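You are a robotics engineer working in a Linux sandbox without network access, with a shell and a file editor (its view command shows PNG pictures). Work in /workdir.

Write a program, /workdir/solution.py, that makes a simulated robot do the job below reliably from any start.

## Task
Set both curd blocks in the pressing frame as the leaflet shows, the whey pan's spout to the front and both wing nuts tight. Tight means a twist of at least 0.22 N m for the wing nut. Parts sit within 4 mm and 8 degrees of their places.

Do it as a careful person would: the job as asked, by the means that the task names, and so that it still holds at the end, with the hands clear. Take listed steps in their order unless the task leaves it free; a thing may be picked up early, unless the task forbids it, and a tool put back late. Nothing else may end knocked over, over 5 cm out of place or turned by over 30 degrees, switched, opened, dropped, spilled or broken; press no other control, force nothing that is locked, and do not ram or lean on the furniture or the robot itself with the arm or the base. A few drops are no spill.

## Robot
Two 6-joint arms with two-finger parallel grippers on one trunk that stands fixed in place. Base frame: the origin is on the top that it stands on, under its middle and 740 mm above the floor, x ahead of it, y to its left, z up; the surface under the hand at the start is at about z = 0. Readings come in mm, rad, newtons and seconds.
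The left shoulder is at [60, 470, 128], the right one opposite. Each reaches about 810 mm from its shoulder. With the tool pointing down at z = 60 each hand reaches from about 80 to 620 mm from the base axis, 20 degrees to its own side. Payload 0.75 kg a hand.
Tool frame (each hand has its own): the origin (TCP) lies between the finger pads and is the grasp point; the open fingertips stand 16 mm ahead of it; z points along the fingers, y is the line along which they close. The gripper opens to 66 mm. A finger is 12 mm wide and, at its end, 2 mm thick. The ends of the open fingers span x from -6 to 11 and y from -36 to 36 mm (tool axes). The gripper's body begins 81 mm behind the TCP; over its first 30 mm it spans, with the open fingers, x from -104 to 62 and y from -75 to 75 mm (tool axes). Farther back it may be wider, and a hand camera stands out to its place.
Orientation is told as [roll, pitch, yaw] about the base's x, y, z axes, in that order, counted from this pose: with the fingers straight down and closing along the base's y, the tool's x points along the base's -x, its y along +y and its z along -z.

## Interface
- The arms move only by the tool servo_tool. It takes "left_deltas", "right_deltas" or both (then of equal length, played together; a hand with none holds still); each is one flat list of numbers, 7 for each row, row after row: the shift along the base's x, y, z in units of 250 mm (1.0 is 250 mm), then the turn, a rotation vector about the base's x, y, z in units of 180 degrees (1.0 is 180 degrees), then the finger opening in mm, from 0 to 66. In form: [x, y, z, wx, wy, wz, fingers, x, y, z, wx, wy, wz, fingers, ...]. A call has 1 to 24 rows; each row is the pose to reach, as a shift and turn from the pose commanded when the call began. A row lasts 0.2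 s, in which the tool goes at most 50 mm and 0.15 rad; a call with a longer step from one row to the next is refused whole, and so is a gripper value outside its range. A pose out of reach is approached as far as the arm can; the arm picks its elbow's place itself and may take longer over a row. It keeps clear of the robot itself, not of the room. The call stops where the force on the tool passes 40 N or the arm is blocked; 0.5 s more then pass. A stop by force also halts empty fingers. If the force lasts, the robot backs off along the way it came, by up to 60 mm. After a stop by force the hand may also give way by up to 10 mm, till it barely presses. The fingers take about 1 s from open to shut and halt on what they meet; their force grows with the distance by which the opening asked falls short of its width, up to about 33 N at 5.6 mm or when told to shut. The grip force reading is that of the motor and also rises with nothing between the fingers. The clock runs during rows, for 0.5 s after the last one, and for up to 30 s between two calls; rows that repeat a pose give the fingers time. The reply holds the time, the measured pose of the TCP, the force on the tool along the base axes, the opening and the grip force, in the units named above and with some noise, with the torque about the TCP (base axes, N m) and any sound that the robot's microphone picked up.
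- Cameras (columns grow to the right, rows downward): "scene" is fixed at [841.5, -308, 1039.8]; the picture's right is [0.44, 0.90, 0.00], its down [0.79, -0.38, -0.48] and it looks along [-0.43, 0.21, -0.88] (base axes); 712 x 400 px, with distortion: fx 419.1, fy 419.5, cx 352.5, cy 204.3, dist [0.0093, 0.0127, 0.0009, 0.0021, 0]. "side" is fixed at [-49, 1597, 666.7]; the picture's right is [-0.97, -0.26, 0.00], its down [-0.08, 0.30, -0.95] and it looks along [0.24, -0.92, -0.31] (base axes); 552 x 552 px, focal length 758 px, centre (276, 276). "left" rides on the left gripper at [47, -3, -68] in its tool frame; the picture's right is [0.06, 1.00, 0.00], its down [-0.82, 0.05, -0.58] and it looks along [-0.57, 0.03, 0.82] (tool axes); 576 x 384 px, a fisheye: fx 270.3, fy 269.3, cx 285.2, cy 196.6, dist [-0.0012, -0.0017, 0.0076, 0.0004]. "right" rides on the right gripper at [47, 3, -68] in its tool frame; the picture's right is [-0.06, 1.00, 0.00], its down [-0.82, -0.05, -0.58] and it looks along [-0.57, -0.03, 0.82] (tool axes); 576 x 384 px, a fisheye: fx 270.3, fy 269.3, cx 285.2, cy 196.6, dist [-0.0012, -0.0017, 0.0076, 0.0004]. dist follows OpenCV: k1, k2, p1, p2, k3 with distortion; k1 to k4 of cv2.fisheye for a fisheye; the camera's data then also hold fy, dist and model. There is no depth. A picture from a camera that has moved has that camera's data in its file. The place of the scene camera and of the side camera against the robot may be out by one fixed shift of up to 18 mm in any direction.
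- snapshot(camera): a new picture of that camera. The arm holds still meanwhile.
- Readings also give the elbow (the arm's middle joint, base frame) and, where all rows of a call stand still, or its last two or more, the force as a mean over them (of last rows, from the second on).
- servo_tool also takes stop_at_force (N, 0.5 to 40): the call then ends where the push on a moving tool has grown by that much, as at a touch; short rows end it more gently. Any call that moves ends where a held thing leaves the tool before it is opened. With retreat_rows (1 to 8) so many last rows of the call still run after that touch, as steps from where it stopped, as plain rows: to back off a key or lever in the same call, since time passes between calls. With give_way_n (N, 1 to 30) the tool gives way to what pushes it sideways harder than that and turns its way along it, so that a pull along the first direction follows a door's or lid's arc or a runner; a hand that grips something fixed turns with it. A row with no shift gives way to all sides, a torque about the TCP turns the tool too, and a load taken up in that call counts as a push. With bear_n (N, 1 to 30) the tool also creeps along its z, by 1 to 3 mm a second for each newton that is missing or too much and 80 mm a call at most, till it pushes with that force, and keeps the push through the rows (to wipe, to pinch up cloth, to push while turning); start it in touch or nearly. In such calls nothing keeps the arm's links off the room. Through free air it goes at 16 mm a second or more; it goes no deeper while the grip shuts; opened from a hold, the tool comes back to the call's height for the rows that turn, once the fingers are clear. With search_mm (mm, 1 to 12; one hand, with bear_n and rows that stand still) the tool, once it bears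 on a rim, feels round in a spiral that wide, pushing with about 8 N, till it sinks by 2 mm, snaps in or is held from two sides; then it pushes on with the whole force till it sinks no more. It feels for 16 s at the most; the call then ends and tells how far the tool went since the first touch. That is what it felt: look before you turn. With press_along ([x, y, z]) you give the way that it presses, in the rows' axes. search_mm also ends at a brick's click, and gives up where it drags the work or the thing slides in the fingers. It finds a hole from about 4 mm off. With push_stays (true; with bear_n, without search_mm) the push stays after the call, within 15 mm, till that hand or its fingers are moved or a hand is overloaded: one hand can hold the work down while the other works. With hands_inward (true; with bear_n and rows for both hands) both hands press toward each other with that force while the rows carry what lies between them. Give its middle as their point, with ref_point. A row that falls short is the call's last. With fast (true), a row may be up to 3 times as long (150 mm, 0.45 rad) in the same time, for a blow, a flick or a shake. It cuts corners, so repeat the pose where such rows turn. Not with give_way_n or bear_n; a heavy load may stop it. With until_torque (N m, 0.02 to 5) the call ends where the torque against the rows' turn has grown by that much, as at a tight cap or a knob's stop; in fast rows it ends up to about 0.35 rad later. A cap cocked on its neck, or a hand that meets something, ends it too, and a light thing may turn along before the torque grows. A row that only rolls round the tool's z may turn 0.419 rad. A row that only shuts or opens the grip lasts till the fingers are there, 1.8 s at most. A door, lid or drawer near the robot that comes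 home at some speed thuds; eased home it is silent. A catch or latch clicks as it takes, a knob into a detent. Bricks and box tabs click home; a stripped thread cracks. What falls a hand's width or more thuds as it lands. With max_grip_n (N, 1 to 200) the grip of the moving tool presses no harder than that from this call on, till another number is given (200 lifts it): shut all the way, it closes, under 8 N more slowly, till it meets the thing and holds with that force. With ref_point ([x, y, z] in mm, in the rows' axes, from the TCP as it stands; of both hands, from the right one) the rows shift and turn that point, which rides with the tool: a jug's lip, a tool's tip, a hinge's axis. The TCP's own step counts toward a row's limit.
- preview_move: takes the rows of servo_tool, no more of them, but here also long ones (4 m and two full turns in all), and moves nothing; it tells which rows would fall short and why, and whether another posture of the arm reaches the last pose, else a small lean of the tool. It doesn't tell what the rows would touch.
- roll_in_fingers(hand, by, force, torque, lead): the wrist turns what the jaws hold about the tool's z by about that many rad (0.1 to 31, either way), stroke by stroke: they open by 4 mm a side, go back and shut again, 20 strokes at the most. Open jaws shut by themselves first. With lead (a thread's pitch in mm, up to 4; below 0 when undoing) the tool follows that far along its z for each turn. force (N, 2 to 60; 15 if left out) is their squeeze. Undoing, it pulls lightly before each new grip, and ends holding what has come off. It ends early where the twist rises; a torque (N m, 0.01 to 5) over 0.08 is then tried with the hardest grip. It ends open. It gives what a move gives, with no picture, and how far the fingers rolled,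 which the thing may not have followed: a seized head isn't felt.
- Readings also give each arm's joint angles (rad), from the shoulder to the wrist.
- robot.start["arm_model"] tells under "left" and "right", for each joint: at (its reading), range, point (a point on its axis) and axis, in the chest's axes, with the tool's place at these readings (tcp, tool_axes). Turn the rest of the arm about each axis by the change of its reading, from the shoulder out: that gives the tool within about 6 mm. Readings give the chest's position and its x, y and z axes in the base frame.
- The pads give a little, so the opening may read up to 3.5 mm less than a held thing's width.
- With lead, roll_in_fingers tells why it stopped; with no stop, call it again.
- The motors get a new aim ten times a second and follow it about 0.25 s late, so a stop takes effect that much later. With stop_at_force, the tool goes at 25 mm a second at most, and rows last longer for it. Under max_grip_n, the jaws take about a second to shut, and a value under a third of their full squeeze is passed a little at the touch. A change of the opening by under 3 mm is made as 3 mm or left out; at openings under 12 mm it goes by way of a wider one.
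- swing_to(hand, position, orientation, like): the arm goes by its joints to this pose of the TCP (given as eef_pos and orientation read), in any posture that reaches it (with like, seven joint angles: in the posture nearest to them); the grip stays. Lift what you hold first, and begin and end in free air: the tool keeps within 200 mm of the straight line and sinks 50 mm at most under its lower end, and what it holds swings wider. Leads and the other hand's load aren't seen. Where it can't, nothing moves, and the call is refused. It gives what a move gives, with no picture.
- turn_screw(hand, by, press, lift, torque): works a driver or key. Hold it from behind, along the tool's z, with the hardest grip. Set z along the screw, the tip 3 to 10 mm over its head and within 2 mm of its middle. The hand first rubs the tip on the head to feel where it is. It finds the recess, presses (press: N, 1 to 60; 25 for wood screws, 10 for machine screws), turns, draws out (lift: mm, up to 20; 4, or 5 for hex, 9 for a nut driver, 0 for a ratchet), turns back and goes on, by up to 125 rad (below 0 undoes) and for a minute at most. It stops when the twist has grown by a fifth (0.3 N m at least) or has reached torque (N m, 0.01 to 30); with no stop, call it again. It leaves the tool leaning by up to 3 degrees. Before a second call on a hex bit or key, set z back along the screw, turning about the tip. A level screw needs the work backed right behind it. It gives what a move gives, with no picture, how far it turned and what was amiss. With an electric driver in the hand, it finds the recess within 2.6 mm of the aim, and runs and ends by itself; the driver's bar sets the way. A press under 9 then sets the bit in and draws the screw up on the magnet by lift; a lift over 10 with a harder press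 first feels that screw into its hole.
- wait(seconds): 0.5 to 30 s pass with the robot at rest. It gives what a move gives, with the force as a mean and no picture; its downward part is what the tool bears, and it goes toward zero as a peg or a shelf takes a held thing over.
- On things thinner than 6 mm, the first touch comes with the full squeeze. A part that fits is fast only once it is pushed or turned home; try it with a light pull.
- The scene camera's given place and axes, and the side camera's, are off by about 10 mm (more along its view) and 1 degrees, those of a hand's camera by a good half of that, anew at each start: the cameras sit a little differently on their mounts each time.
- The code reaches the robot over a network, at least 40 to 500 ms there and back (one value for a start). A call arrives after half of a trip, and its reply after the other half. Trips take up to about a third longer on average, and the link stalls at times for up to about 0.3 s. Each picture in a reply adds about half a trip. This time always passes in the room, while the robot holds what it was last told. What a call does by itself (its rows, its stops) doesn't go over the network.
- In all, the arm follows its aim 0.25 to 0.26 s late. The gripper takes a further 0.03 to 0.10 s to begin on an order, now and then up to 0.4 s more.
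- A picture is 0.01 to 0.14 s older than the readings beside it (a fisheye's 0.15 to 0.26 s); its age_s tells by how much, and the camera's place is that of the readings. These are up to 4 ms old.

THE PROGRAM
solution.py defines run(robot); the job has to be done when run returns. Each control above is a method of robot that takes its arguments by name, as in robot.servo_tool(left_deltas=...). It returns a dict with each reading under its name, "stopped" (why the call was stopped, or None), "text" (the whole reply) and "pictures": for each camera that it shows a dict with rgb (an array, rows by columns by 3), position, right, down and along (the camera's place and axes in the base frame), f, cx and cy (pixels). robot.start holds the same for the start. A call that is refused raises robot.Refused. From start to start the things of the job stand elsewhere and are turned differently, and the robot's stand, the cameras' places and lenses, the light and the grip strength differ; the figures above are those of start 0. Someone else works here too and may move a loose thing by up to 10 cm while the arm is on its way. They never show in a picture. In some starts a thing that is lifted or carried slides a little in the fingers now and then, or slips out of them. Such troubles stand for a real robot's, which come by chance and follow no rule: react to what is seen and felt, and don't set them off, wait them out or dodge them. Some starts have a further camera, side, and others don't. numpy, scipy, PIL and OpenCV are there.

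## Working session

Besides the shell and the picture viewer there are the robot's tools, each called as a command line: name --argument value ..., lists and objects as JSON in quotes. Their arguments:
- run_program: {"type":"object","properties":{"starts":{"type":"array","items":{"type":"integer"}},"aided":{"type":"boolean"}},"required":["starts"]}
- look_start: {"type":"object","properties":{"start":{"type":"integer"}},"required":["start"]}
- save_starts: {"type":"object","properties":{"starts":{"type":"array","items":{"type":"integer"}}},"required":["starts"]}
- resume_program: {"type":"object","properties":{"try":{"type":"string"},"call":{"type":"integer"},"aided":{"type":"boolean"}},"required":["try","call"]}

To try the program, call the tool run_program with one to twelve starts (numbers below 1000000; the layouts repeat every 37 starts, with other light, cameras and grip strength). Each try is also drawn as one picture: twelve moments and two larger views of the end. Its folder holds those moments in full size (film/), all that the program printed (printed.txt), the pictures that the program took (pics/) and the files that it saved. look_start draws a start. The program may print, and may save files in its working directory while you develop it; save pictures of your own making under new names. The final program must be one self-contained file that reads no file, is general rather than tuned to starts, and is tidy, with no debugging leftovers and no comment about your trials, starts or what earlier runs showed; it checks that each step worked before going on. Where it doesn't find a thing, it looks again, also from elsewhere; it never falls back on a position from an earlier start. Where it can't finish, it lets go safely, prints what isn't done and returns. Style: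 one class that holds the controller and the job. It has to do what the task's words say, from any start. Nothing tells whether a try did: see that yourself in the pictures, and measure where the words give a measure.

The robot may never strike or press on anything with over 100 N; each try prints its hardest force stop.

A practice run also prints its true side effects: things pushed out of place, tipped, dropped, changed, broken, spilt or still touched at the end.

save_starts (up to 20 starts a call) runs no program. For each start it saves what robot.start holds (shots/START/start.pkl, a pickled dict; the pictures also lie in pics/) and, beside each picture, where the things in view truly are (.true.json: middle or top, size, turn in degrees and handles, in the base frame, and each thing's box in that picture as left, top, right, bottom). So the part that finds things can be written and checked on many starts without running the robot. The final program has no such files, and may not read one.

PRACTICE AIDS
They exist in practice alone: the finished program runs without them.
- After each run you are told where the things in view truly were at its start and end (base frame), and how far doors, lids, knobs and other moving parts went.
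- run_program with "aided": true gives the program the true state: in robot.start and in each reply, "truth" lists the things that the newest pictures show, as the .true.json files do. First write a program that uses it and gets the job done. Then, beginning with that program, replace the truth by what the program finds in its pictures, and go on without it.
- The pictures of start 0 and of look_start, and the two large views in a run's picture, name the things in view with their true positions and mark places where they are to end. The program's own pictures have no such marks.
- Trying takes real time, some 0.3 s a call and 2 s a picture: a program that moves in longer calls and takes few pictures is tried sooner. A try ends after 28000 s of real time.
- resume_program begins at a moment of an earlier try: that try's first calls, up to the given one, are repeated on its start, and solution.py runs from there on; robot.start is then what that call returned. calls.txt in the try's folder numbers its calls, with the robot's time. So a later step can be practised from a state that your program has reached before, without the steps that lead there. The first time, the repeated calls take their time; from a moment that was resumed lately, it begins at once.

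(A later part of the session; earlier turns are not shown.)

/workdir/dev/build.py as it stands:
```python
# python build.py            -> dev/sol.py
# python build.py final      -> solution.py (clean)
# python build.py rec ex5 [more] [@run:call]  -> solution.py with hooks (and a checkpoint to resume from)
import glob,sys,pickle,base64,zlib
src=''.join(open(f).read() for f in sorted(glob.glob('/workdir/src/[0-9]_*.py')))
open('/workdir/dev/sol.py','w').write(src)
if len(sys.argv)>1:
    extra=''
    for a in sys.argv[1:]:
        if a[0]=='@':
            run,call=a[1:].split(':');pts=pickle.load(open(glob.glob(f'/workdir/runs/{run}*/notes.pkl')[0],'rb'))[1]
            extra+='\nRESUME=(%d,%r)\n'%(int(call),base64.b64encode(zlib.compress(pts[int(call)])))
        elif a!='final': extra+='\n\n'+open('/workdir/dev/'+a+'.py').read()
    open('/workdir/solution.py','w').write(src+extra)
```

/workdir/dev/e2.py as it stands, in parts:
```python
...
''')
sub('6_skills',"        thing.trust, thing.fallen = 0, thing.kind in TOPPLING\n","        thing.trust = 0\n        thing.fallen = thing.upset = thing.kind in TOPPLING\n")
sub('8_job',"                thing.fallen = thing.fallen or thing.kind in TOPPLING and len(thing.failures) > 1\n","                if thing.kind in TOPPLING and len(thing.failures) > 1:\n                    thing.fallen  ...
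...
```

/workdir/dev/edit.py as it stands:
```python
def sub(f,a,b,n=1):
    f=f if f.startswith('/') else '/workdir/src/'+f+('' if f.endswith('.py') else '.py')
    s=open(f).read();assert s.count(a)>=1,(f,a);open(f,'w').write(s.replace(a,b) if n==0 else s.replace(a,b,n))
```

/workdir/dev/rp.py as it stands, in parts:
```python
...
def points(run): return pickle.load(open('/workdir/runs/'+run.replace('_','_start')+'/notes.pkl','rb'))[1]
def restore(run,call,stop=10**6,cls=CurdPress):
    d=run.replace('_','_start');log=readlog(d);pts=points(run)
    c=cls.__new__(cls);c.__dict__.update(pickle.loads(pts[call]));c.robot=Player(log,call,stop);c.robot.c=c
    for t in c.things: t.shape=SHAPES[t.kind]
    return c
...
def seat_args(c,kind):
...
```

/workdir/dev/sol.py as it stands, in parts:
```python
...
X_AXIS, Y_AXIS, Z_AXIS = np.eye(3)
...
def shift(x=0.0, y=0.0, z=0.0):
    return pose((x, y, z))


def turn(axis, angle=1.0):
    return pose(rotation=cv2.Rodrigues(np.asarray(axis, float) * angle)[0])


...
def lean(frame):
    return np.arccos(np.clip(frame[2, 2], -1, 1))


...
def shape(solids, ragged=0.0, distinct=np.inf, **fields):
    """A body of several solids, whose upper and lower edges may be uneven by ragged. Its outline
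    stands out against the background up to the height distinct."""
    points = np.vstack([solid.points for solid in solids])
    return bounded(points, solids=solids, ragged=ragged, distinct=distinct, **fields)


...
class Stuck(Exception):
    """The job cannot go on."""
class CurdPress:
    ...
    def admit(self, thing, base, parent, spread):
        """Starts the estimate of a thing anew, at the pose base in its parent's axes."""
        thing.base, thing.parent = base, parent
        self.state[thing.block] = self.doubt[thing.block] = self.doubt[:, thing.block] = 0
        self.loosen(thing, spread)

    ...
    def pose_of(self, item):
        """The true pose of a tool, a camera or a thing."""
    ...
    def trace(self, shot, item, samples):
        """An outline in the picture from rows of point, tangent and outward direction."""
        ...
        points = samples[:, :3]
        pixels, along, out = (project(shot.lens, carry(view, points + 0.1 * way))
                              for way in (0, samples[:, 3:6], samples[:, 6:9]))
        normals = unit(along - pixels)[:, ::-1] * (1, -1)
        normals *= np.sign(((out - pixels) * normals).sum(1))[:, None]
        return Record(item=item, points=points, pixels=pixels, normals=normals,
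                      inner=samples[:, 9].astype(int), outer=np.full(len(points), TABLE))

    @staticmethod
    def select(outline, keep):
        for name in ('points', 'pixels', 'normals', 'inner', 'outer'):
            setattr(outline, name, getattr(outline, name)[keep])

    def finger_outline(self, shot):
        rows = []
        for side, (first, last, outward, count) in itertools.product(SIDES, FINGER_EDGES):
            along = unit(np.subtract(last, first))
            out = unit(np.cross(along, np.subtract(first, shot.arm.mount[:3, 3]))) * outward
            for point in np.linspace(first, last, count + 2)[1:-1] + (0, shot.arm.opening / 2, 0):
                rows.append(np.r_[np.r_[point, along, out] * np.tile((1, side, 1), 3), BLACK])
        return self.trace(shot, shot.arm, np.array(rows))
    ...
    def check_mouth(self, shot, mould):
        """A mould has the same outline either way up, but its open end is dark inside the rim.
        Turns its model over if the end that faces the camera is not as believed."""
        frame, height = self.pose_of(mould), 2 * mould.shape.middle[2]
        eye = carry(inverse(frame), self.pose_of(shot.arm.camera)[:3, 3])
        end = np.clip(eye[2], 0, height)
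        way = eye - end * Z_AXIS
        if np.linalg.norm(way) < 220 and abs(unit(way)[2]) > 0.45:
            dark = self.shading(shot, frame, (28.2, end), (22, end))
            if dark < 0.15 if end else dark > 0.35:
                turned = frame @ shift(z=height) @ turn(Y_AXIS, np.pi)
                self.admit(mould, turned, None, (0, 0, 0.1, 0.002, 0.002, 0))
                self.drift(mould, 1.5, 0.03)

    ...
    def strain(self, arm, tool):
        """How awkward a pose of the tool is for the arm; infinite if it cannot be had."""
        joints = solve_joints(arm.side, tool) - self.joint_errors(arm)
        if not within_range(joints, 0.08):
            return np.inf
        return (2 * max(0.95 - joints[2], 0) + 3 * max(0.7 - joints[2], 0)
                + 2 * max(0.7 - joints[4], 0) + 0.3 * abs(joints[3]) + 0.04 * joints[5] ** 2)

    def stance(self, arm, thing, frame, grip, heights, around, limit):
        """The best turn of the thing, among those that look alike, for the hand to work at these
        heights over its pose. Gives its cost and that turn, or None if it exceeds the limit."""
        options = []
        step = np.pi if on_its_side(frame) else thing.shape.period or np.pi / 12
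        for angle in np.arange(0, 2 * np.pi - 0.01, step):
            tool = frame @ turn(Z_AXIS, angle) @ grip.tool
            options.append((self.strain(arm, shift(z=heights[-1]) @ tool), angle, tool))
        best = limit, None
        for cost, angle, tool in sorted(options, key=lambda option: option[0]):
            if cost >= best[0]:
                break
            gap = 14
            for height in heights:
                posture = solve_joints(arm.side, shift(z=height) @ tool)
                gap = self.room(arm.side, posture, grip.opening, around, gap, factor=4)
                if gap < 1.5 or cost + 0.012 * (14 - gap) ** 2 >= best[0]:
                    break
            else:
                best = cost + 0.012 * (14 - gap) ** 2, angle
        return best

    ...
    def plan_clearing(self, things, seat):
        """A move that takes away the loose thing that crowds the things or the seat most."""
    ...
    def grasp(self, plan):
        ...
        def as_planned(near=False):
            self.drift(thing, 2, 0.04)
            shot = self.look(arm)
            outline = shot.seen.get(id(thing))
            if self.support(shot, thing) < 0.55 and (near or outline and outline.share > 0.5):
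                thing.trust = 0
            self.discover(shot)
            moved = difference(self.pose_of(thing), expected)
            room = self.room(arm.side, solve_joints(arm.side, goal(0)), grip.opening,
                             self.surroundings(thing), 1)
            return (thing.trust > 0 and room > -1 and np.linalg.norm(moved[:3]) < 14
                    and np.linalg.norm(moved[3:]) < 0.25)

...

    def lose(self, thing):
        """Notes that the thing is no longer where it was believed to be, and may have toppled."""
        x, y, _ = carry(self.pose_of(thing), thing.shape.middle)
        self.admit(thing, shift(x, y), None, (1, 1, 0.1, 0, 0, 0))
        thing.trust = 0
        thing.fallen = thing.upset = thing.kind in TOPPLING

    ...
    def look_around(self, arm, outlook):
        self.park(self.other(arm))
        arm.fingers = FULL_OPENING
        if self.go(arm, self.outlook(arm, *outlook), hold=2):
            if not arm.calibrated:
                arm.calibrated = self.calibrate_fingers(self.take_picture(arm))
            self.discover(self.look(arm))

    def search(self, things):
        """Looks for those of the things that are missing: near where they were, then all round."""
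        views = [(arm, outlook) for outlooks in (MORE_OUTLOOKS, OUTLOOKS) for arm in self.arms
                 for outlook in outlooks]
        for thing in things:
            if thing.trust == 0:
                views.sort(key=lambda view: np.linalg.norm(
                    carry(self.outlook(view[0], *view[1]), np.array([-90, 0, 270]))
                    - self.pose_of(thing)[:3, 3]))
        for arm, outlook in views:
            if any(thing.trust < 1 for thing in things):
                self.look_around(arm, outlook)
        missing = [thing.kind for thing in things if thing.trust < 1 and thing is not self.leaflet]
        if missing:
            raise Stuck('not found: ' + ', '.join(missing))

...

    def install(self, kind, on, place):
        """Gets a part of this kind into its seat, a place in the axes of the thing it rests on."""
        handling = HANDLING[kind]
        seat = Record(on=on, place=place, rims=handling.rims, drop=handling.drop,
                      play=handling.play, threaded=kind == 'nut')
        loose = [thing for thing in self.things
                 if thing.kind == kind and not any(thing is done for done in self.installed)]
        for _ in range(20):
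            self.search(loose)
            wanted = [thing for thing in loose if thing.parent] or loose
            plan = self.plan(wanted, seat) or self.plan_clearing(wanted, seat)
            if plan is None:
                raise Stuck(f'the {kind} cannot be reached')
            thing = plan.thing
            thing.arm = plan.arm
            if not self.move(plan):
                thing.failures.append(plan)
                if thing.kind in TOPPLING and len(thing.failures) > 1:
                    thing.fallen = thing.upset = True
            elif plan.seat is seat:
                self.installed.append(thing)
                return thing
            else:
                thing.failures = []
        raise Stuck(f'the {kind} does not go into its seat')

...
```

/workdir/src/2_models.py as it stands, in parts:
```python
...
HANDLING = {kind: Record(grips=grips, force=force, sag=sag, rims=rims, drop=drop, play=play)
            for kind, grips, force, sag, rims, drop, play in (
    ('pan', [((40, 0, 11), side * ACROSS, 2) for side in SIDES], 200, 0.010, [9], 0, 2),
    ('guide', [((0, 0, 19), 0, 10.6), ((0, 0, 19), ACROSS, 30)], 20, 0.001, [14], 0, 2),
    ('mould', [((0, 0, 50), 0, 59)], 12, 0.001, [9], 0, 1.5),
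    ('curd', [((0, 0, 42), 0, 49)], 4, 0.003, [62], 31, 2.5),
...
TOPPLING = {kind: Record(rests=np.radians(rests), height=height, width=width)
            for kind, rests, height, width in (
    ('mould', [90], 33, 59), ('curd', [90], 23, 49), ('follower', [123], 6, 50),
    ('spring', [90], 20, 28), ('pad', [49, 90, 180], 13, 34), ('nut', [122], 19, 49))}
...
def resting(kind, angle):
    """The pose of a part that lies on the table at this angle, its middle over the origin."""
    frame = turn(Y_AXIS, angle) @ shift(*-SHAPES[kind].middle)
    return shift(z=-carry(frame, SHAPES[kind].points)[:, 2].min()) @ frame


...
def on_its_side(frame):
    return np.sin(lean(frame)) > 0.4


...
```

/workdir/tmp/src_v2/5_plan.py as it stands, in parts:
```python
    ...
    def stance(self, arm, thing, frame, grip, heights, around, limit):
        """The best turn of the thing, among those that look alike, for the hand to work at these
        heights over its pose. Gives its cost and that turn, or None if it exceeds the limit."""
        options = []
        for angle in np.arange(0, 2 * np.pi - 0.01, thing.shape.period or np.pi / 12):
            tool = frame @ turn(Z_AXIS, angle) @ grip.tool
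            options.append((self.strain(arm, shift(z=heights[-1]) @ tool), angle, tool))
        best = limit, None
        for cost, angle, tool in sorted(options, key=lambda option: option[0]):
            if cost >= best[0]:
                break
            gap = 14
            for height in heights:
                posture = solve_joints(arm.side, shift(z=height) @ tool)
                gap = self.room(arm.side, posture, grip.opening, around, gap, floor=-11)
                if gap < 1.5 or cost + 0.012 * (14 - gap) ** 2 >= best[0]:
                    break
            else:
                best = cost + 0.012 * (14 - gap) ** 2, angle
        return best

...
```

run_program --starts '[1,3,5,8,11,14,17,20,24,28]'

```text
start 1: the program ran to its end; ended at 1557 s after 845 calls; force stops 0; side effects: none; picture: runs/046_start1/film.png
truly, at the start (base frame, mm): whey pan middle [257.0, 140.0, 9.0], turned -106.0 degrees; mould guide middle [423.0, 239.0, 15.0], turned -101.0 degrees; baby mould middle [328.0, -337.0, 33.0], turned 87.0 degrees; curd block middle [497.0, -235.0, 23.0], turned -121.0 degrees; mould follower middle [231.0, -458.0, 18.0], turned 85.0 degrees; press spring middle [343.0, -571.0, 20.0], turned -125.0 degrees; spring pad middle [210.0, 433.0, 9.0], turned -17.0 degrees; baby mould middle [410.0, -468.0, 33.0], turned 42.0 degrees; curd block middle [412.0, -376.0, 23.0], turned -102.0 degrees; mould follower middle [506.0, -46.0, 18.0], turned -40.0 degrees; press spring middle [239.0, -69.0, 20.0], turned 18.0 degrees; spring pad middle [431.0, 407.0, 9.0], turned 114.0 degrees; pressing bar middle [524.0, 184.0, 9.0], turned -95.0 degrees; wing nut middle [172.0, -203.0, 13.0], turned -83.0 degrees; wing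 nut middle [144.0, -296.0, 13.0], turned 128.0 degrees
truly, at the end (base frame, mm): whey pan middle [354.0, -40.0, 29.0], turned -90.0 degrees; mould guide middle [370.0, -40.0, 39.0], turned 90.0 degrees; baby mould middle [371.0, -87.0, 57.0], turned 96.0 degrees; curd block middle [369.0, -88.0, 51.0], turned -85.0 degrees; mould follower middle [370.0, -88.0, 92.0], turned 126.0 degrees; press spring middle [370.0, 8.0, 106.0], turned -65.0 degrees; spring pad middle [370.0, 8.0, 127.0], turned 68.0 degrees; baby mould middle [370.0, 7.0, 57.0], turned 102.0 degrees; curd block middle [369.0, 6.0, 51.0], turned -63.0 degrees; mould follower middle [370.0, 7.0, 92.0], turned -25.0 degrees; press spring middle [370.0, -87.0, 106.0], turned 13.0 degrees; spring pad middle [370.0, -88.0, 127.0], turned -41.0 degrees; pressing bar middle [370.0, -39.0, 146.0], turned -90.0 degrees; wing nut middle [370.0, 68.0, 167.0], turned 90.0 degrees; wing nut middle [370.0, -148.0, 167.0], turned -171.0 degrees
calls 845 cpu 108 15 2

start 3: the program ran to its end; ended at 2259 s after 1004 calls; force stops 0; side effects: none; picture: runs/046_start3/film.png
truly, at the start (base frame, mm): whey pan middle [296.0, 330.0, 9.0], turned -88.0 degrees; mould guide middle [420.0, 353.0, 15.0], turned -96.0 degrees; baby mould middle [577.0, -303.0, 33.0], turned -125.0 degrees; curd block middle [534.0, -45.0, 23.0], turned -97.0 degrees; mould follower middle [143.0, 17.0, 18.0], turned 113.0 degrees; press spring middle [292.0, -40.0, 20.0], turned -175.0 degrees; spring pad middle [67.0, 299.0, 9.0], turned -68.0 degrees; baby mould middle [343.0, -185.0, 33.0], turned 179.0 degrees; curd block middle [449.0, -275.0, 23.0], turned -110.0 degrees; mould follower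 middle [173.0, -307.0, 18.0], turned 145.0 degrees; press spring middle [381.0, -384.0, 20.0], turned 165.0 degrees; spring pad middle [355.0, 585.0, 9.0], turned -72.0 degrees; pressing bar middle [527.0, 242.0, 9.0], turned -99.0 degrees; wing nut middle [204.0, -138.0, 13.0], turned -117.0 degrees; wing nut middle [269.0, -171.0, 13.0], turned -114.0 degrees
truly, at the end (base frame, mm): whey pan middle [352.0, 60.0, 29.0], turned -90.0 degrees; mould guide middle [370.0, 60.0, 39.0], turned -91.0 degrees; baby mould middle [371.0, 108.0, 57.0], turned 151.0 degrees; curd block middle [368.0, 12.0, 51.0], turned 159.0 degrees; mould follower middle [371.0, 107.0, 92.0], turned 95.0 degrees; press spring middle [371.0, 106.0, 106.0], turned -112.0 degrees; spring pad middle [371.0, 10.0, 127.0], turned 67.0 degrees; baby mould middle [369.0, 11.0, 57.0], turned 67.0 degrees; curd block middle [369.0, 108.0, 51.0], turned -35.0 degrees; mould follower middle [370.0, 11.0, 92.0], turned -79.0 degrees; press spring middle [370.0, 11.0, 106.0], turned 81.0 degrees; spring pad middle [371.0, 106.0, 127.0], turned -111.0 degrees; pressing bar middle [370.0, 60.0, 146.0], turned -90.0 degrees; wing nut middle [370.0, -48.0, 167.0], turned 16.0 degrees; wing nut middle [370.0, 168.0, 167.0], turned 99.0 degrees
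calls 1004 cpu 134 15 2

start 5: the program ran to its end; ended at 1560 s after 653 calls; force stops 0; side effects: none; picture: runs/046_start5/film.png
truly, at the start (base frame, mm): whey pan middle [327.0, 351.0, 9.0], turned -95.0 degrees; mould guide middle [196.0, 129.0, 15.0], turned 158.0 degrees; baby mould middle [454.0, -424.0, 33.0], turned -2.0 degrees; curd block middle [362.0, -148.0, 23.0], turned -106.0 degrees; mould follower middle [467.0, -141.0, 18.0], turned -72.0 degrees; press spring middle [280.0, -236.0, 20.0], turned 17.0 degrees; spring pad middle [165.0, 367.0, 9.0], turned -180.0 degrees; baby mould middle [127.0, -346.0, 33.0], turned 64.0 degrees; curd block middle [377.0, -268.0, 23.0], turned -65.0 degrees; mould follower middle [653.0, -245.0, 18.0], turned 99.0 degrees; press spring middle [670.0, -167.0, 20.0], turned -133.0 degrees; spring pad middle [305.0, 522.0, 9.0], turned -135.0 degrees; pressing bar middle [508.0, 296.0, 9.0], turned -103.0 degrees; wing nut middle [231.0, -35.0, 13.0], turned 131.0 degrees; wing nut middle [277.0, -140.0, 13.0], turned 82.0 degrees
truly, at the end (base frame, mm): whey pan middle [353.0, 60.0, 29.0], turned -90.0 degrees; mould guide middle [370.0, 60.0, 39.0], turned -90.0 degrees; baby mould middle [370.0, 107.0, 57.0], turned 108.0 degrees; curd block middle [370.0, 11.0, 51.0], turned 110.0 degrees; mould follower middle [370.0, 11.0, 92.0], turned -137.0 degrees; press spring middle [370.0, 10.0, 106.0], turned 112.0 degrees; spring pad middle [369.0, 107.0, 127.0], turned 121.0 degrees; baby mould middle [370.0, 12.0, 57.0], turned -166.0 degrees; curd block middle [369.0, 108.0, 51.0], turned 9.0 degrees; mould follower middle [369.0, 107.0, 92.0], turned 131.0 degrees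; press spring middle [369.0, 106.0, 106.0], turned -119.0 degrees; spring pad middle [369.0, 9.0, 127.0], turned -72.0 degrees; pressing bar middle [370.0, 60.0, 146.0], turned -90.0 degrees; wing nut middle [231.0, -35.0, 13.0], turned 131.0 degrees; wing nut middle [237.0, -150.0, 10.0], turned 122.0 degrees
Not done, as not found: nut. Not in place: nut, nut. Wing nuts not tight: 2.
calls 653 cpu 120 13 0

start 8: the program ran to its end; ended at 1946 s after 1055 calls; force stops 0; side effects: none; picture: runs/046_start8/film.png
truly, at the start (base frame, mm): whey pan middle [212.0, 287.0, 9.0], turned -52.0 degrees; mould guide middle [420.0, 349.0, 15.0], turned -97.0 degrees; baby mould middle [468.0, 6.0, 33.0], turned -178.0 degrees; curd block middle [427.0, -181.0, 23.0], turned -62.0 degrees; mould follower middle [163.0, -102.0, 18.0], turned -3.0 degrees; press spring middle [116.0, -326.0, 20.0], turned 48.0 degrees; spring pad middle [200.0, 451.0, 9.0], turned -32.0 degrees; baby mould middle [372.0, -374.0, 33.0], turned 115.0 degrees; curd block middle [419.0, -282.0, 23.0], turned 93.0 degrees; mould follower middle [663.0, -254.0, 18.0], turned 36.0 degrees; press spring middle [277.0, -67.0, 20.0], turned -154.0 degrees; spring pad middle [392.0, 532.0, 9.0], turned -75.0 degrees; pressing bar middle [540.0, 337.0, 9.0], turned 90.0 degrees; wing nut middle [326.0, -173.0, 13.0], turned 150.0 degrees; wing nut middle [356.0, -256.0, 13.0], turned -81.0 degrees
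truly, at the end (base frame, mm): whey pan middle [352.0, 59.0, 29.0], turned -90.0 degrees; mould guide middle [369.0, 59.0, 39.0], turned -89.0 degrees; baby mould middle [368.0, 11.0, 57.0], turned 72.0 degrees; curd block middle [368.0, 12.0, 51.0], turned 153.0 degrees; mould follower middle [370.0, 108.0, 92.0], turned 70.0 degrees; press spring middle [369.0, 11.0, 106.0], turned -100.0 degrees; spring pad middle [370.0, 108.0, 127.0], turned -22.0 degrees; baby mould middle [369.0, 108.0, 57.0], turned -156.0 degrees; curd block middle [370.0, 109.0, 51.0], turned 160.0 degrees; mould follower middle [369.0, 12.0, 92.0], turned 19.0 degrees; press spring middle [371.0, 108.0, 106.0], turned -168.0 degrees; spring pad middle [368.0, 12.0, 127.0], turned 66.0 degrees; pressing bar middle [370.0, 61.0, 146.0], turned 90.0 degrees; wing nut middle [370.0, -48.0, 167.0], turned -35.0 degrees; wing nut middle [370.0, 168.0, 167.0], turned 100.0 degrees
calls 1055 cpu 156 15 2

start 11: the program ran to its end; ended at 391 s after 193 calls; force stops 0; side effects: none; picture: runs/046_start11/film.png
truly, at the start (base frame, mm): whey pan middle [235.0, 253.0, 9.0], turned -88.0 degrees; mould guide middle [374.0, 296.0, 15.0], turned -91.0 degrees; baby mould middle [445.0, 20.0, 33.0], turned -172.0 degrees; curd block middle [419.0, -232.0, 23.0], turned -79.0 degrees; mould follower middle [448.0, -112.0, 18.0], turned -103.0 degrees; press spring middle [363.0, -468.0, 20.0], turned 160.0 degrees; spring pad middle [263.0, 387.0, 9.0], turned -97.0 degrees; baby mould middle [423.0, -311.0, 33.0], turned 0.0 degrees; curd block middle [310.0, -337.0, 23.0], turned -58.0 degrees; mould follower middle [126.0, -341.0, 18.0], turned 158.0 degrees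; press spring middle [474.0, -377.0, 20.0], turned 46.0 degrees; spring pad middle [228.0, -21.0, 9.0], turned -179.0 degrees; pressing bar middle [454.0, 285.0, 9.0], turned -91.0 degrees; wing nut middle [176.0, -90.0, 13.0], turned -111.0 degrees; wing nut middle [112.0, -240.0, 13.0], turned -77.0 degrees; leaflet middle [620.0, -54.0, 133.0], turned -90.0 degrees
truly, at the end (base frame, mm): whey pan middle [303.0, 11.0, 29.0], turned -90.0 degrees; mould guide middle [319.0, 10.0, 39.0], turned -90.0 degrees; baby mould middle [319.0, 58.0, 57.0], turned 149.0 degrees; curd block middle [419.0, -232.0, 23.0], turned -79.0 degrees; mould follower middle [447.0, -114.0, 18.0], turned -105.0 degrees; press spring middle [363.0, -468.0, 20.0], turned 160.0 degrees; spring pad middle [263.0, 387.0, 9.0], turned -97.0 degrees; baby mould middle [390.0, -369.0, 30.0], turned -28.0 degrees; curd block middle [310.0, -337.0, 23.0], turned -58.0 degrees; mould follower middle [126.0, -341.0, 18.0], turned 158.0 degrees; press spring middle [474.0, -377.0, 20.0], turned 46.0 degrees; spring pad middle [239.0, -39.0, 17.0], turned -145.0 degrees; pressing bar middle [454.0, 285.0, 9.0], turned -91.0 degrees; wing nut middle [176.0, -90.0, 13.0], turned -111.0 degrees; wing nut middle [112.0, -240.0, 13.0], turned -77.0 degrees
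Not done, as the mould cannot be reached. Not in place: bar, mould, curd, curd, follower, follower, spring, spring, pad, pad, nut, nut. Wing nuts not tight: 2.
calls 193 cpu 75 3 0

start 14: the program ran to its end; ended at 989 s after 532 calls; force stops 0; side effects: none; picture: runs/046_start14/film.png
truly, at the start (base frame, mm): whey pan middle [254.0, 132.0, 9.0], turned -114.0 degrees; mould guide middle [413.0, 384.0, 15.0], turned -106.0 degrees; baby mould middle [260.0, -160.0, 33.0], turned 11.0 degrees; curd block middle [323.0, -275.0, 23.0], turned -120.0 degrees; mould follower middle [367.0, -466.0, 18.0], turned -122.0 degrees; press spring middle [219.0, -413.0, 20.0], turned -83.0 degrees; spring pad middle [138.0, 345.0, 9.0], turned 40.0 degrees; baby mould middle [489.0, -131.0, 33.0], turned -100.0 degrees; curd block middle [421.0, -290.0, 23.0], turned -97.0 degrees; mould follower middle [43.0, -244.0, 18.0], turned 64.0 degrees; press spring middle [288.0, -427.0, 20.0], turned -134.0 degrees; spring pad middle [597.0, 152.0, 9.0], turned 109.0 degrees; pressing bar middle [534.0, 176.0, 9.0], turned -90.0 degrees; wing nut middle [169.0, -173.0, 13.0], turned -125.0 degrees; wing nut middle [305.0, -352.0, 13.0], turned -70.0 degrees; leaflet middle [677.0, -99.0, 133.0], turned -92.0 degrees
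truly, at the end (base frame, mm): whey pan middle [353.0, -40.0, 29.0], turned -90.0 degrees; mould guide middle [370.0, -40.0, 39.0], turned 91.0 degrees; baby mould middle [371.0, -87.0, 57.0], turned -18.0 degrees; curd block middle [370.0, -88.0, 51.0], turned -104.0 degrees; mould follower middle [370.0, -87.0, 92.0], turned -76.0 degrees; press spring middle [369.0, -87.0, 106.0], turned -118.0 degrees; spring pad middle [370.0, 9.0, 127.0], turned -77.0 degrees; baby mould middle [370.0, 8.0, 57.0], turned -63.0 degrees; curd block middle [370.0, 7.0, 51.0], turned -64.0 degrees; mould follower middle [370.0, 9.0, 92.0], turned 35.0 degrees; press spring middle [370.0, 9.0, 106.0], turned -75.0 degrees; spring pad middle [368.0, -86.0, 127.0], turned 83.0 degrees; pressing bar middle [370.0, -39.0, 146.0], turned -90.0 degrees; wing nut middle [169.0, -173.0, 13.0], turned -125.0 degrees; wing nut middle [275.0, -354.0, 10.0], turned -93.0 degrees
Not done, as not found: nut. Not in place: nut, nut. Wing nuts not tight: 2.
calls 532 cpu 82 13 0

start 17: the program ran to its end; ended at 736 s after 363 calls; force stops 0; side effects: none; picture: runs/046_start17/film.png
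truly, at the start (base frame, mm): whey pan middle [265.0, 364.0, 9.0], turned -94.0 degrees; mould guide middle [500.0, -25.0, 15.0], turned -70.0 degrees; baby mould middle [493.0, -177.0, 33.0], turned -135.0 degrees; curd block middle [336.0, -171.0, 23.0], turned 179.0 degrees; mould follower middle [134.0, 13.0, 18.0], turned -93.0 degrees; press spring middle [263.0, -204.0, 20.0], turned 80.0 degrees; spring pad middle [297.0, 207.0, 9.0], turned 99.0 degrees; baby mould middle [402.0, -354.0, 33.0], turned -152.0 degrees; curd block middle [310.0, -263.0, 23.0], turned -96.0 degrees; mould follower middle [175.0, -283.0, 18.0], turned -144.0 degrees; press spring middle [522.0, -270.0, 20.0], turned 123.0 degrees; spring pad middle [403.0, 218.0, 9.0], turned -78.0 degrees; pressing bar middle [628.0, 389.0, 9.0], turned -105.0 degrees; wing nut middle [267.0, -46.0, 13.0], turned -96.0 degrees; wing nut middle [179.0, -135.0, 13.0], turned -69.0 degrees
truly, at the end (base frame, mm): whey pan middle [353.0, 60.0, 29.0], turned -90.0 degrees; mould guide middle [370.0, 61.0, 39.0], turned 90.0 degrees; baby mould middle [371.0, 108.0, 57.0], turned -78.0 degrees; curd block middle [336.0, -171.0, 23.0], turned 179.0 degrees; mould follower middle [134.0, 13.0, 18.0], turned -93.0 degrees; press spring middle [263.0, -204.0, 20.0], turned 80.0 degrees; spring pad middle [297.0, 207.0, 9.0], turned 99.0 degrees; baby mould middle [717.0, -259.0, 30.0], turned 171.0 degrees; curd block middle [312.0, -264.0, 23.0], turned -97.0 degrees; mould follower middle [175.0, -283.0, 18.0], turned -144.0 degrees; press spring middle [566.0, -168.0, 14.0], turned -87.0 degrees; spring pad middle [403.0, 218.0, 9.0], turned -78.0 degrees; pressing bar middle [628.0, 389.0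, 9.0], turned -105.0 degrees; wing nut middle [218.0, -40.0, 9.0], turned -95.0 degrees; wing nut middle [179.0, -135.0, 13.0], turned -69.0 degrees
Not done, as the mould cannot be reached. Not in place: bar, mould, curd, curd, follower, follower, spring, spring, pad, pad, nut, nut. Wing nuts not tight: 2.
calls 363 cpu 167 3 0

start 20: the program ran to its end; ended at 1965 s after 1010 calls; force stops 0; side effects: none; picture: runs/046_start20/film.png
truly, at the start (base frame, mm): whey pan middle [198.0, 314.0, 9.0], turned -54.0 degrees; mould guide middle [442.0, 421.0, 15.0], turned -86.0 degrees; baby mould middle [470.0, 10.0, 33.0], turned 98.0 degrees; curd block middle [500.0, -66.0, 23.0], turned 175.0 degrees; mould follower middle [94.0, -314.0, 18.0], turned 17.0 degrees; press spring middle [370.0, -394.0, 20.0], turned 21.0 degrees; spring pad middle [291.0, 139.0, 9.0], turned -1.0 degrees; baby mould middle [332.0, -259.0, 33.0], turned -145.0 degrees; curd block middle [449.0, -254.0, 23.0], turned -11.0 degrees; mould follower middle [548.0, -214.0, 18.0], turned -168.0 degrees; press spring middle [93.0, -156.0, 20.0], turned -20.0 degrees; spring pad middle [329.0, 552.0, 9.0], turned 134.0 degrees; pressing bar middle [539.0, 291.0, 9.0], turned -87.0 degrees; wing nut middle [172.0, -85.0, 13.0], turned 10.0 degrees; wing nut middle [275.0, -135.0, 13.0], turned -20.0 degrees; leaflet middle [687.0, 103.0, 133.0], turned -92.0 degrees
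truly, at the end (base frame, mm): whey pan middle [353.0, 60.0, 29.0], turned -90.0 degrees; mould guide middle [371.0, 59.0, 39.0], turned -90.0 degrees; baby mould middle [370.0, 106.0, 57.0], turned -140.0 degrees; curd block middle [369.0, 10.0, 51.0], turned -156.0 degrees; mould follower middle [370.0, 11.0, 92.0], turned -178.0 degrees; press spring middle [370.0, 11.0, 106.0], turned 48.0 degrees; spring pad middle [370.0, 11.0, 127.0], turned -92.0 degrees; baby mould middle [370.0, 11.0, 57.0], turned 157.0 degrees; curd block middle [370.0, 106.0, 51.0], turned 75.0 degrees; mould follower middle [370.0, 106.0, 92.0], turned -77.0 degrees; press spring middle [370.0, 107.0, 106.0], turned 99.0 degrees; spring pad middle [370.0, 107.0, 127.0], turned 78.0 degrees; pressing bar middle [370.0, 60.0, 146.0], turned -90.0 degrees; wing nut middle [370.0, -48.0, 167.0], turned -177.0 degrees; wing nut middle [370.0, 168.0, 167.0], turned 100.0 degrees
calls 1010 cpu 141 15 2

start 24: the program ran to its end; ended at 1584 s after 777 calls; force stops 0; side effects: none; picture: runs/046_start24/film.png
truly, at the start (base frame, mm): whey pan middle [294.0, 255.0, 9.0], turned -90.0 degrees; mould guide middle [474.0, 333.0, 15.0], turned 130.0 degrees; baby mould middle [531.0, -264.0, 33.0], turned 78.0 degrees; curd block middle [402.0, -211.0, 23.0], turned -120.0 degrees; mould follower middle [171.0, 21.0, 18.0], turned -89.0 degrees; press spring middle [626.0, -336.0, 20.0], turned 45.0 degrees; spring pad middle [152.0, 353.0, 9.0], turned 73.0 degrees; baby mould middle [510.0, -149.0, 33.0], turned 138.0 degrees; curd block middle [431.0, -317.0, 23.0], turned -128.0 degrees; mould follower middle [201.0, -372.0, 18.0], turned -163.0 degrees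; press spring middle [404.0, -517.0, 20.0], turned 47.0 degrees; spring pad middle [132.0, 152.0, 9.0], turned -19.0 degrees; pressing bar middle [479.0, 76.0, 9.0], turned 121.0 degrees; wing nut middle [341.0, -306.0, 13.0], turned -125.0 degrees; wing nut middle [133.0, -283.0, 13.0], turned -52.0 degrees
truly, at the end (base frame, mm): whey pan middle [353.0, -40.0, 29.0], turned -90.0 degrees; mould guide middle [370.0, -40.0, 39.0], turned -90.0 degrees; baby mould middle [371.0, -87.0, 57.0], turned 14.0 degrees; curd block middle [370.0, 7.0, 51.0], turned -136.0 degrees; mould follower middle [370.0, 8.0, 92.0], turned -121.0 degrees; press spring middle [371.0, -88.0, 106.0], turned 80.0 degrees; spring pad middle [370.0, -88.0, 127.0], turned -104.0 degrees; baby mould middle [369.0, 8.0, 57.0], turned 168.0 degrees; curd block middle [369.0, -87.0, 51.0], turned -99.0 degrees; mould follower middle [370.0, -88.0, 92.0], turned -149.0 degrees; press spring middle [370.0, 8.0, 106.0], turned 118.0 degrees; spring pad middle [369.0, 7.0, 127.0], turned -64.0 degrees; pressing bar middle [371.0, -39.0, 146.0], turned 90.0 degrees; wing nut middle [370.0, 68.0, 167.0], turned -89.0 degrees; wing nut middle [370.0, -148.0, 167.0], turned 10.0 degrees
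calls 777 cpu 92 15 2

start 28: the program ran to its end; ended at 2284 s after 1058 calls; force stops 0; side effects: none; picture: runs/046_start28/film.png
truly, at the start (base frame, mm): whey pan middle [187.0, 276.0, 9.0], turned -78.0 degrees; mould guide middle [356.0, 280.0, 15.0], turned -90.0 degrees; baby mould middle [457.0, -131.0, 33.0], turned -179.0 degrees; curd block middle [382.0, -197.0, 23.0], turned -100.0 degrees; mould follower middle [250.0, -490.0, 18.0], turned -90.0 degrees; press spring middle [212.0, -195.0, 20.0], turned 52.0 degrees; spring pad middle [108.0, 78.0, 9.0], turned -58.0 degrees; baby mould middle [444.0, -407.0, 33.0], turned -106.0 degrees; curd block middle [293.0, -200.0, 23.0], turned 78.0 degrees; mould follower middle [500.0, -310.0, 18.0], turned 21.0 degrees; press spring middle [366.0, -427.0, 20.0], turned -125.0 degrees; spring pad middle [208.0, 448.0, 9.0], turned -11.0 degrees; pressing bar middle [480.0, 89.0, 9.0], turned 91.0 degrees; wing nut middle [204.0, -113.0, 13.0], turned 78.0 degrees; wing nut middle [149.0, -247.0, 13.0], turned -99.0 degrees; leaflet middle [627.0, 10.0, 133.0], turned -89.0 degrees
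truly, at the end (base frame, mm): whey pan middle [303.0, 11.0, 29.0], turned -90.0 degrees; mould guide middle [319.0, 10.0, 39.0], turned -90.0 degrees; baby mould middle [320.0, -37.0, 57.0], turned -13.0 degrees; curd block middle [320.0, 58.0, 51.0], turned 79.0 degrees; mould follower middle [320.0, -36.0, 92.0], turned 30.0 degrees; press spring middle [320.0, 59.0, 106.0], turned -104.0 degrees; spring pad middle [319.0, 58.0, 127.0], turned -14.0 degrees; baby mould middle [320.0, 58.0, 57.0], turned 57.0 degrees; curd block middle [319.0, -38.0, 51.0], turned 114.0 degrees; mould follower middle [321.0, 58.0, 92.0], turned 65.0 degrees; press spring middle [320.0, -35.0, 106.0], turned -78.0 degrees; spring pad middle [320.0, -36.0, 127.0], turned 58.0 degrees; pressing bar middle [321.0, 11.0, 146.0], turned 90.0 degrees; wing nut middle [320.0, 118.0, 167.0], turned -89.0 degrees; wing nut middle [320.0, -98.0, 167.0], turned 18.0 degrees
calls 1058 cpu 179 15 2
```

```bash
cd /workdir/dev; cat > ev.sh <<'E'
#!/bin/bash
# ev.sh run_start : events from each drop to the next checkpoint
awk '/DROP/{on=1} /CHECKPOINT/{if(on)print $1,"OK";on=0} on' /workdir/runs/${1/_/_start}/trace.txt | grep -v "look\|glide\|fingers\|roll q6\|PUT\|shows curd\|heard: thud$" | sed 's/stops so far: [^/]*//; s/  */ /g; s/\[ /[/g; s/ \]/]/g; s/\(-\?[0-9]\+\)\.[0-9]*\( \|\]\)/\1\2/g; s/; the commanded.*//' | grep -v 'TEXT *$\|torque grew' | cut -c1-${2:-100}
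E
chmod +x ev.sh; python - <<'E'
import glob,re
for f in sorted(glob.glob('/workdir/runs/046_*/trace.txt')):
    L=open(f).read().split('\n');out=[];cur=None
    for l in L:
        w=l.split()
        if ' DROP ' in l: cur=[w[2],int(w[0]),0,0,[]]
        elif cur and ' TAKE ' in l: cur[2]+=1;cur[4].append(re.search(r'lean (\d+) to',l).group(1))
        elif cur and ('failed' in l or 'not seated' in l): cur[3]+=1
        elif cur and 'CHECKPOINT' in l: out.append('%s@%d:%s/f%d%s'%(cur[0],cur[1],','.join(cur[4]),cur[3],' END' if 'end' in l else ''));cur=None
    print(f.split('/')[3][9:],' | '.join(out))
E
```

```text
1 mould@90:0/f0 | curd@178:0/f0 | follower@259:0/f0 | spring@300:0/f0 | pad@392:0/f0 | nut@545:0/f0
11 mould@104:90,90,0/f0
14 mould@130:0/f0 | follower@227:0/f0 | spring@289:90,0/f1 | pad@361:0/f0 | bar@428:0/f0
17 curd@210:90,0,0,180,90,90,0/f2 | nut@359:/f0 END
20 pan@37:0/f0 | mould@200:0,0,0,0/f2 | curd@405:0/f0 | follower@464:0/f0 | spring@550:90,0/f0 | nut@721:0/f0
24 mould@126:0/f0 | curd@159:0/f0 | spring@260:0/f0 | pad@320:0/f0 | nut@472:0,0/f1
28 guide@68:0/f0 | mould@119:0/f0 | pad@223:90,91,0,180,91,0/f1 | curd@367:0/f0 | follower@450:0/f0 | spring@504:0/f0 | pad@570:0,90,0/f1 | nut@887:0,0/f0
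3 pan@39:0/f0 | mould@133:90,0,180,90,0/f1 | follower@433:0/f0 | spring@510:0/f0 | pad@610:0/f0
5 mould@103:0,0/f1 | mould@159:90,0/f0 | curd@263:0/f0 | spring@377:90,0/f0 | pad@452:0/f0
8 mould@188:0/f0 | curd@361:0/f0 | follower@400:0/f0 | spring@486:90,0/f0 | pad@562:0/f0 | nut@747:0/f0
```

```bash
cd /workdir/dev; for r in 5 14; do echo == $r; ./ev.sh 046_$r | tail -7; done; echo == 11; ./ev.sh 046_11; echo == 17; ./ev.sh 046_17 | head -42; echo == 3;  ./ev.sh 046_3 | sed -n '/DROP mould/,/OK/p'
```

```text
== 5
443 refound pad [358 478 0] -> [328 625 17] lean 90
443 TAKE pad left tilt 8 cost 0 lean 0 to 0 [166 367 0]
452 DROP pad [174 360 108]
452 LOST pad [174 360 108]
455 refound pad [174 360 0] -> [162 380 0] lean 0
455 TAKE pad left tilt 16 cost 0 lean 0 to 0 [162 380 0]
487 OK
== 14
364 refound pad [552 97 0] -> [609 153 -0] lean 0
364 TAKE pad left tilt 24 cost 1 lean 0 to 0 [147 339 0]
389 OK
428 DROP bar [538 171 94]
428 LOST bar [538 171 94]
431 TAKE bar left tilt 24 cost 1 lean 0 to 0 [538 172 -0]
488 OK
== 11
92 DROP mould [420 -317 98]
92 LOST mould [420 -317 98]
95 refound mould [420 -317 0] -> [746 -258 29] lean 90
95 TAKE mould right tilt 24 cost 0 lean 0 to 0 [447 13 0]
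104 DROP mould [439 18 101]
104 LOST mould [439 18 101]
110 refound mould [439 18 0] -> [421 -60 29] lean 90
110 TAKE mould left tilt 126 cost 2 relay lean 90 to 90 [421 -60 29]
 114 mouth end 0 lean 90 0.11
 114 mouth end 0 lean 90 0.11
133 TAKE mould left tilt 63 cost 0 relay lean 90 to 0 [197 201 28]
 155 mouth end 66 lean 0 nan
155 TAKE mould left tilt 8 cost 0 lean 0 to 0 [111 147 -0]
 158 mouth end 66 lean 0 1.34
 158 mouth end 66 lean 0 1.34
 160 mouth end 66 lean 0 1.30
 160 mouth end 66 lean 0 1.30
177 OK
== 17
168 DROP mould [485 -81 133]
168 LOST mould [485 -81 133]
173 refound mould [484 -81 0] -> [468 -220 29] lean 90
173 TAKE mould right tilt 32 cost 1 lean 0 to 0 [403 -353 0]
 175 mouth end 66 lean 90 1.04
 175 mouth end 66 lean 90 1.04
 177 mouth end 66 lean 90 1.05
 177 mouth end 66 lean 90 1.05
183 DROP mould [470 -68 175]
183 LOST mould [470 -68 175]
188 refound mould [468 -68 0] -> [448 -302 29] lean 90
188 refound spring [523 -269 -0] -> [526 -274 -0] lean 0
188 TAKE spring right tilt 8 cost 0 relay lean 0 to 0 [526 -274 -0]
197 DROP spring [435 -74 170]
197 LOST spring [435 -74 170]
200 refound spring [434 -75 0] -> [547 -168 14] lean 90
200 TAKE curd right tilt 8 cost 0 relay lean 0 to 0 [311 -262 0]
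210 DROP curd [313 -262 103]
210 LOST curd [313 -262 103]
217 refound mould [468 -220 29] -> [715 -290 29] lean 90
217 TAKE mould right tilt 63 cost 0 relay lean 90 to 0 [448 -301 29]
243 TAKE mould left tilt 8 cost 0 lean 0 to 0 [140 179 -0]
247 take failed mould
249 refound mould [140 179 -0] -> [118 253 0] lean 0
249 TAKE mould left tilt 0 cost 0 lean 0 to 0 [118 253 0]
 251 mouth end 66 lean 0 -0.00
 251 mouth end 0 lean 180 -0.00
251 take failed mould
251 TAKE mould left tilt 135 cost 0 relay lean 180 to 90 [117 253 66]
 253 mouth end 0 lean 180 -0.04
 253 mouth end 0 lean 180 -0.04
 255 mouth end 0 lean 180 -0.15
 255 mouth end 0 lean 180 -0.15
273 TAKE mould left tilt 63 cost 0 relay lean 90 to 0 [203 6 29]
284 TEXT heard: thud / stopped in row 17 (left hand): the held thing left the tool
284 LOST mould [164 165 120]
300 refound mould [155 143 0] -> [320 412 29] lean 90
300 TAKE mould left tilt 45 cost 0 relay lean 90 to 0 [320 412 29]
 302 mouth end 66 lean 90 nan
 302 mouth end 66 lean 90 nan
 304 mouth end 66 lean 90 1.23
 304 mouth end 66 lean 90 1.23
== 3
118 DROP mould [524 -78 112]
118 LOST mould [524 -78 112]
123 refound mould [525 -77 0] -> [457 -177 29] lean 90
123 refound bar [530 241 0] -> [530 240 0] lean 0
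123 TAKE mould right tilt 32 cost 1 lean 0 to 0 [348 -185 0]
 125 mouth end 66 lean 90 0.22
 125 mouth end 66 lean 90 0.22
 127 mouth end 66 lean 90 -0.04
 127 mouth end 0 lean 90 -0.04
133 DROP mould [236 -186 43]
133 LOST mould [236 -186 43]
136 refound mould [237 -186 0] -> [383 -274 29] lean 90
136 TAKE mould right tilt 63 cost 0 relay lean 90 to 0 [393 -164 29]
140 refound mould [382 -274 29] -> [317 -259 29] lean 90
161 TAKE mould left tilt 8 cost 0 lean 0 to 0 [140 119 -0]
 165 mouth end 66 lean 0 -0.04
 165 mouth end 0 lean 180 -0.04
165 take failed mould
165 TAKE mould left tilt 135 cost 0 relay lean 180 to 90 [140 118 65]
 167 mouth end 0 lean 180 -0.09
 167 mouth end 0 lean 180 -0.09
 169 mouth end 0 lean 180 -0.34
 169 mouth end 0 lean 180 -0.34
 187 mouth end 0 lean 90 0.32
187 TAKE mould left tilt 45 cost 0 relay lean 90 to 0 [173 159 28]
191 refound mould [317 -259 29] -> [318 -261 29] lean 90
 193 mouth end 66 lean 90 0.94
 193 mouth end 66 lean 90 0.94
 210 mouth end 66 lean 0 0.52
210 TAKE mould left tilt 8 cost 0 lean 0 to 0 [139 120 0]
 212 mouth end 66 lean 0 1.23
 212 mouth end 66 lean 0 1.23
 214 mouth end 66 lean 0 1.25
 214 mouth end 66 lean 0 1.25
235 OK
```

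```bash
cd /workdir/dev; python - <<'E'
from edit import sub
sub('3_sight','if dark < 0.15 if end else dark > 0.35:','if dark < 0.15 if end else dark > 0.45:')
sub('5_plan','''        step = np.pi if on_its_side(frame) else thing.shape.period or np.pi / 12
        for angle in np.arange(0, 2 * np.pi - 0.01, step):
            tool = frame @ turn(Z_AXIS, angle) @ grip.tool
            options.append((self.strain(arm, shift(z=heights[-1]) @ tool), angle, tool))
''','''        for angle in np.arange(0, 2 * np.pi - 0.01, thing.shape.period or np.pi / 12):
            tool = frame @ turn(Z_AXIS, angle) @ grip.tool
            slant = abs(tool[2, 1]) * on_its_side(frame)
            if tool[2, 2] < 0 and slant < 0.75:
                cost = self.strain(arm, shift(z=heights[-1]) @ tool) + 2.5 * slant
                options.append((cost, angle, tool))
''')
sub('8_job','''        """Looks for those of the things that are missing: near where they were, then all round."""
''','''        """Looks for those of the things that are missing: near where they were, then all round,
        where they may also have been knocked over."""
''')
sub('8_job','''        for arm, outlook in views:
            if any(thing.trust < 1 for thing in things):
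                self.look_around(arm, outlook)
''','''        for number, (arm, outlook) in enumerate(views[:2] + views):
            for thing in things:
                if thing.trust == 0 and number == 2:
                    self.suspect_fall(thing)
            if any(thing.trust < 1 for thing in things):
                self.look_around(arm, outlook)
''')
sub('6_skills','''    def lose(self, thing):''','''    @staticmethod
    def suspect_fall(thing):
        thing.fallen = thing.upset = thing.kind in TOPPLING

    def lose(self, thing):''')
sub('6_skills',"        thing.trust = 0\n        thing.fallen = thing.upset = thing.kind in TOPPLING\n","        self.suspect_fall(thing)\n        thing.trust = 0\n")
sub('8_job','''                if thing.kind in TOPPLING and len(thing.failures) > 1:
                    thing.fallen = thing.upset = True
''','''                if len(thing.failures) > 1:
                    self.suspect_fall(thing)
''')
sub('8_job','''    def install(self, kind, on, place):''','''    def next_move(self, things, seat):
        """Finds the things and plans a move toward the seat. Where there is none, they are sought
        anew, as they may have rolled on or been moved."""
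        for _ in range(3):
            self.search(things)
            wanted = [thing for thing in things if thing.parent] or things
            plan = self.plan(wanted, seat) or self.plan_clearing(wanted, seat)
            if plan:
                return plan
            for thing in wanted:
                thing.trust *= thing.parent is not None
        raise Stuck(f'the {things[0].kind} cannot be reached')

    def install(self, kind, on, place):''')
sub('8_job','''            self.search(loose)
            wanted = [thing for thing in loose if thing.parent] or loose
            plan = self.plan(wanted, seat) or self.plan_clearing(wanted, seat)
            if plan is None:
                raise Stuck(f'the {kind} cannot be reached')
''','''            plan = self.next_move(loose, seat)
''')
E
python build.py; cat > t73.py <<'E'
from rp import *
import time
c=restore('046_17',max(points('046_17')));m=[t for t in c.things if t.kind=='mould' and t.parent is None][0]
print(c.pose_of(m)[:3,3],c.pose_of(m)[:3,2]);m.failures=[]
h=HANDLING['mould'];on,place=seat_args(c,'mould');seat=Record(on=on,place=place,rims=h.rims,drop=h.drop,play=h.play,threaded=False)
def show(tag):
    t0=time.time();p=c.plan([m],seat)
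    print(tag,p and (p.arm.side,'turn %.0f'%np.degrees(p.start),'to %.0f'%np.degrees(lean(p.seat.place)),round(p.cost,1)),'%.1fs'%(time.time()-t0))
show('as was')
for x,y,yaw in((717,-259,81),(717,-259,100),(717,-259,45),(746,-258,100),(650,-400,90),(300,-300,90),(120,-250,20)):
    c.admit(m,shift(x,y)@turn(Z_AXIS,np.radians(yaw))@resting('mould',np.pi/2),None,np.zeros(6));show((x,y,yaw))
E
python t73.py
```

```text
[ 714.34 -291.26   29.51] [0.17 0.99 0.  ]
as was ('right', 'turn 330', 'to 90', np.float64(2.0)) 10.2s
(717, -259, 81) ('right', 'turn 330', 'to 90', np.float64(1.9)) 10.5s
(717, -259, 100) ('right', 'turn 135', 'to 90', np.float64(3.1)) 10.8s
(717, -259, 45) ('right', 'turn 0', 'to 90', np.float64(0.7)) 9.7s
(746, -258, 100) ('right', 'turn 135', 'to 90', np.float64(3.5)) 9.9s
(650, -400, 90) ('right', 'turn 345', 'to 0', np.float64(1.6)) 2.1s
(300, -300, 90) ('right', 'turn 0', 'to 0', np.float64(2.6)) 2.8s
(120, -250, 20) ('right', 'turn 0', 'to 0', np.float64(1.0)) 2.3s
```

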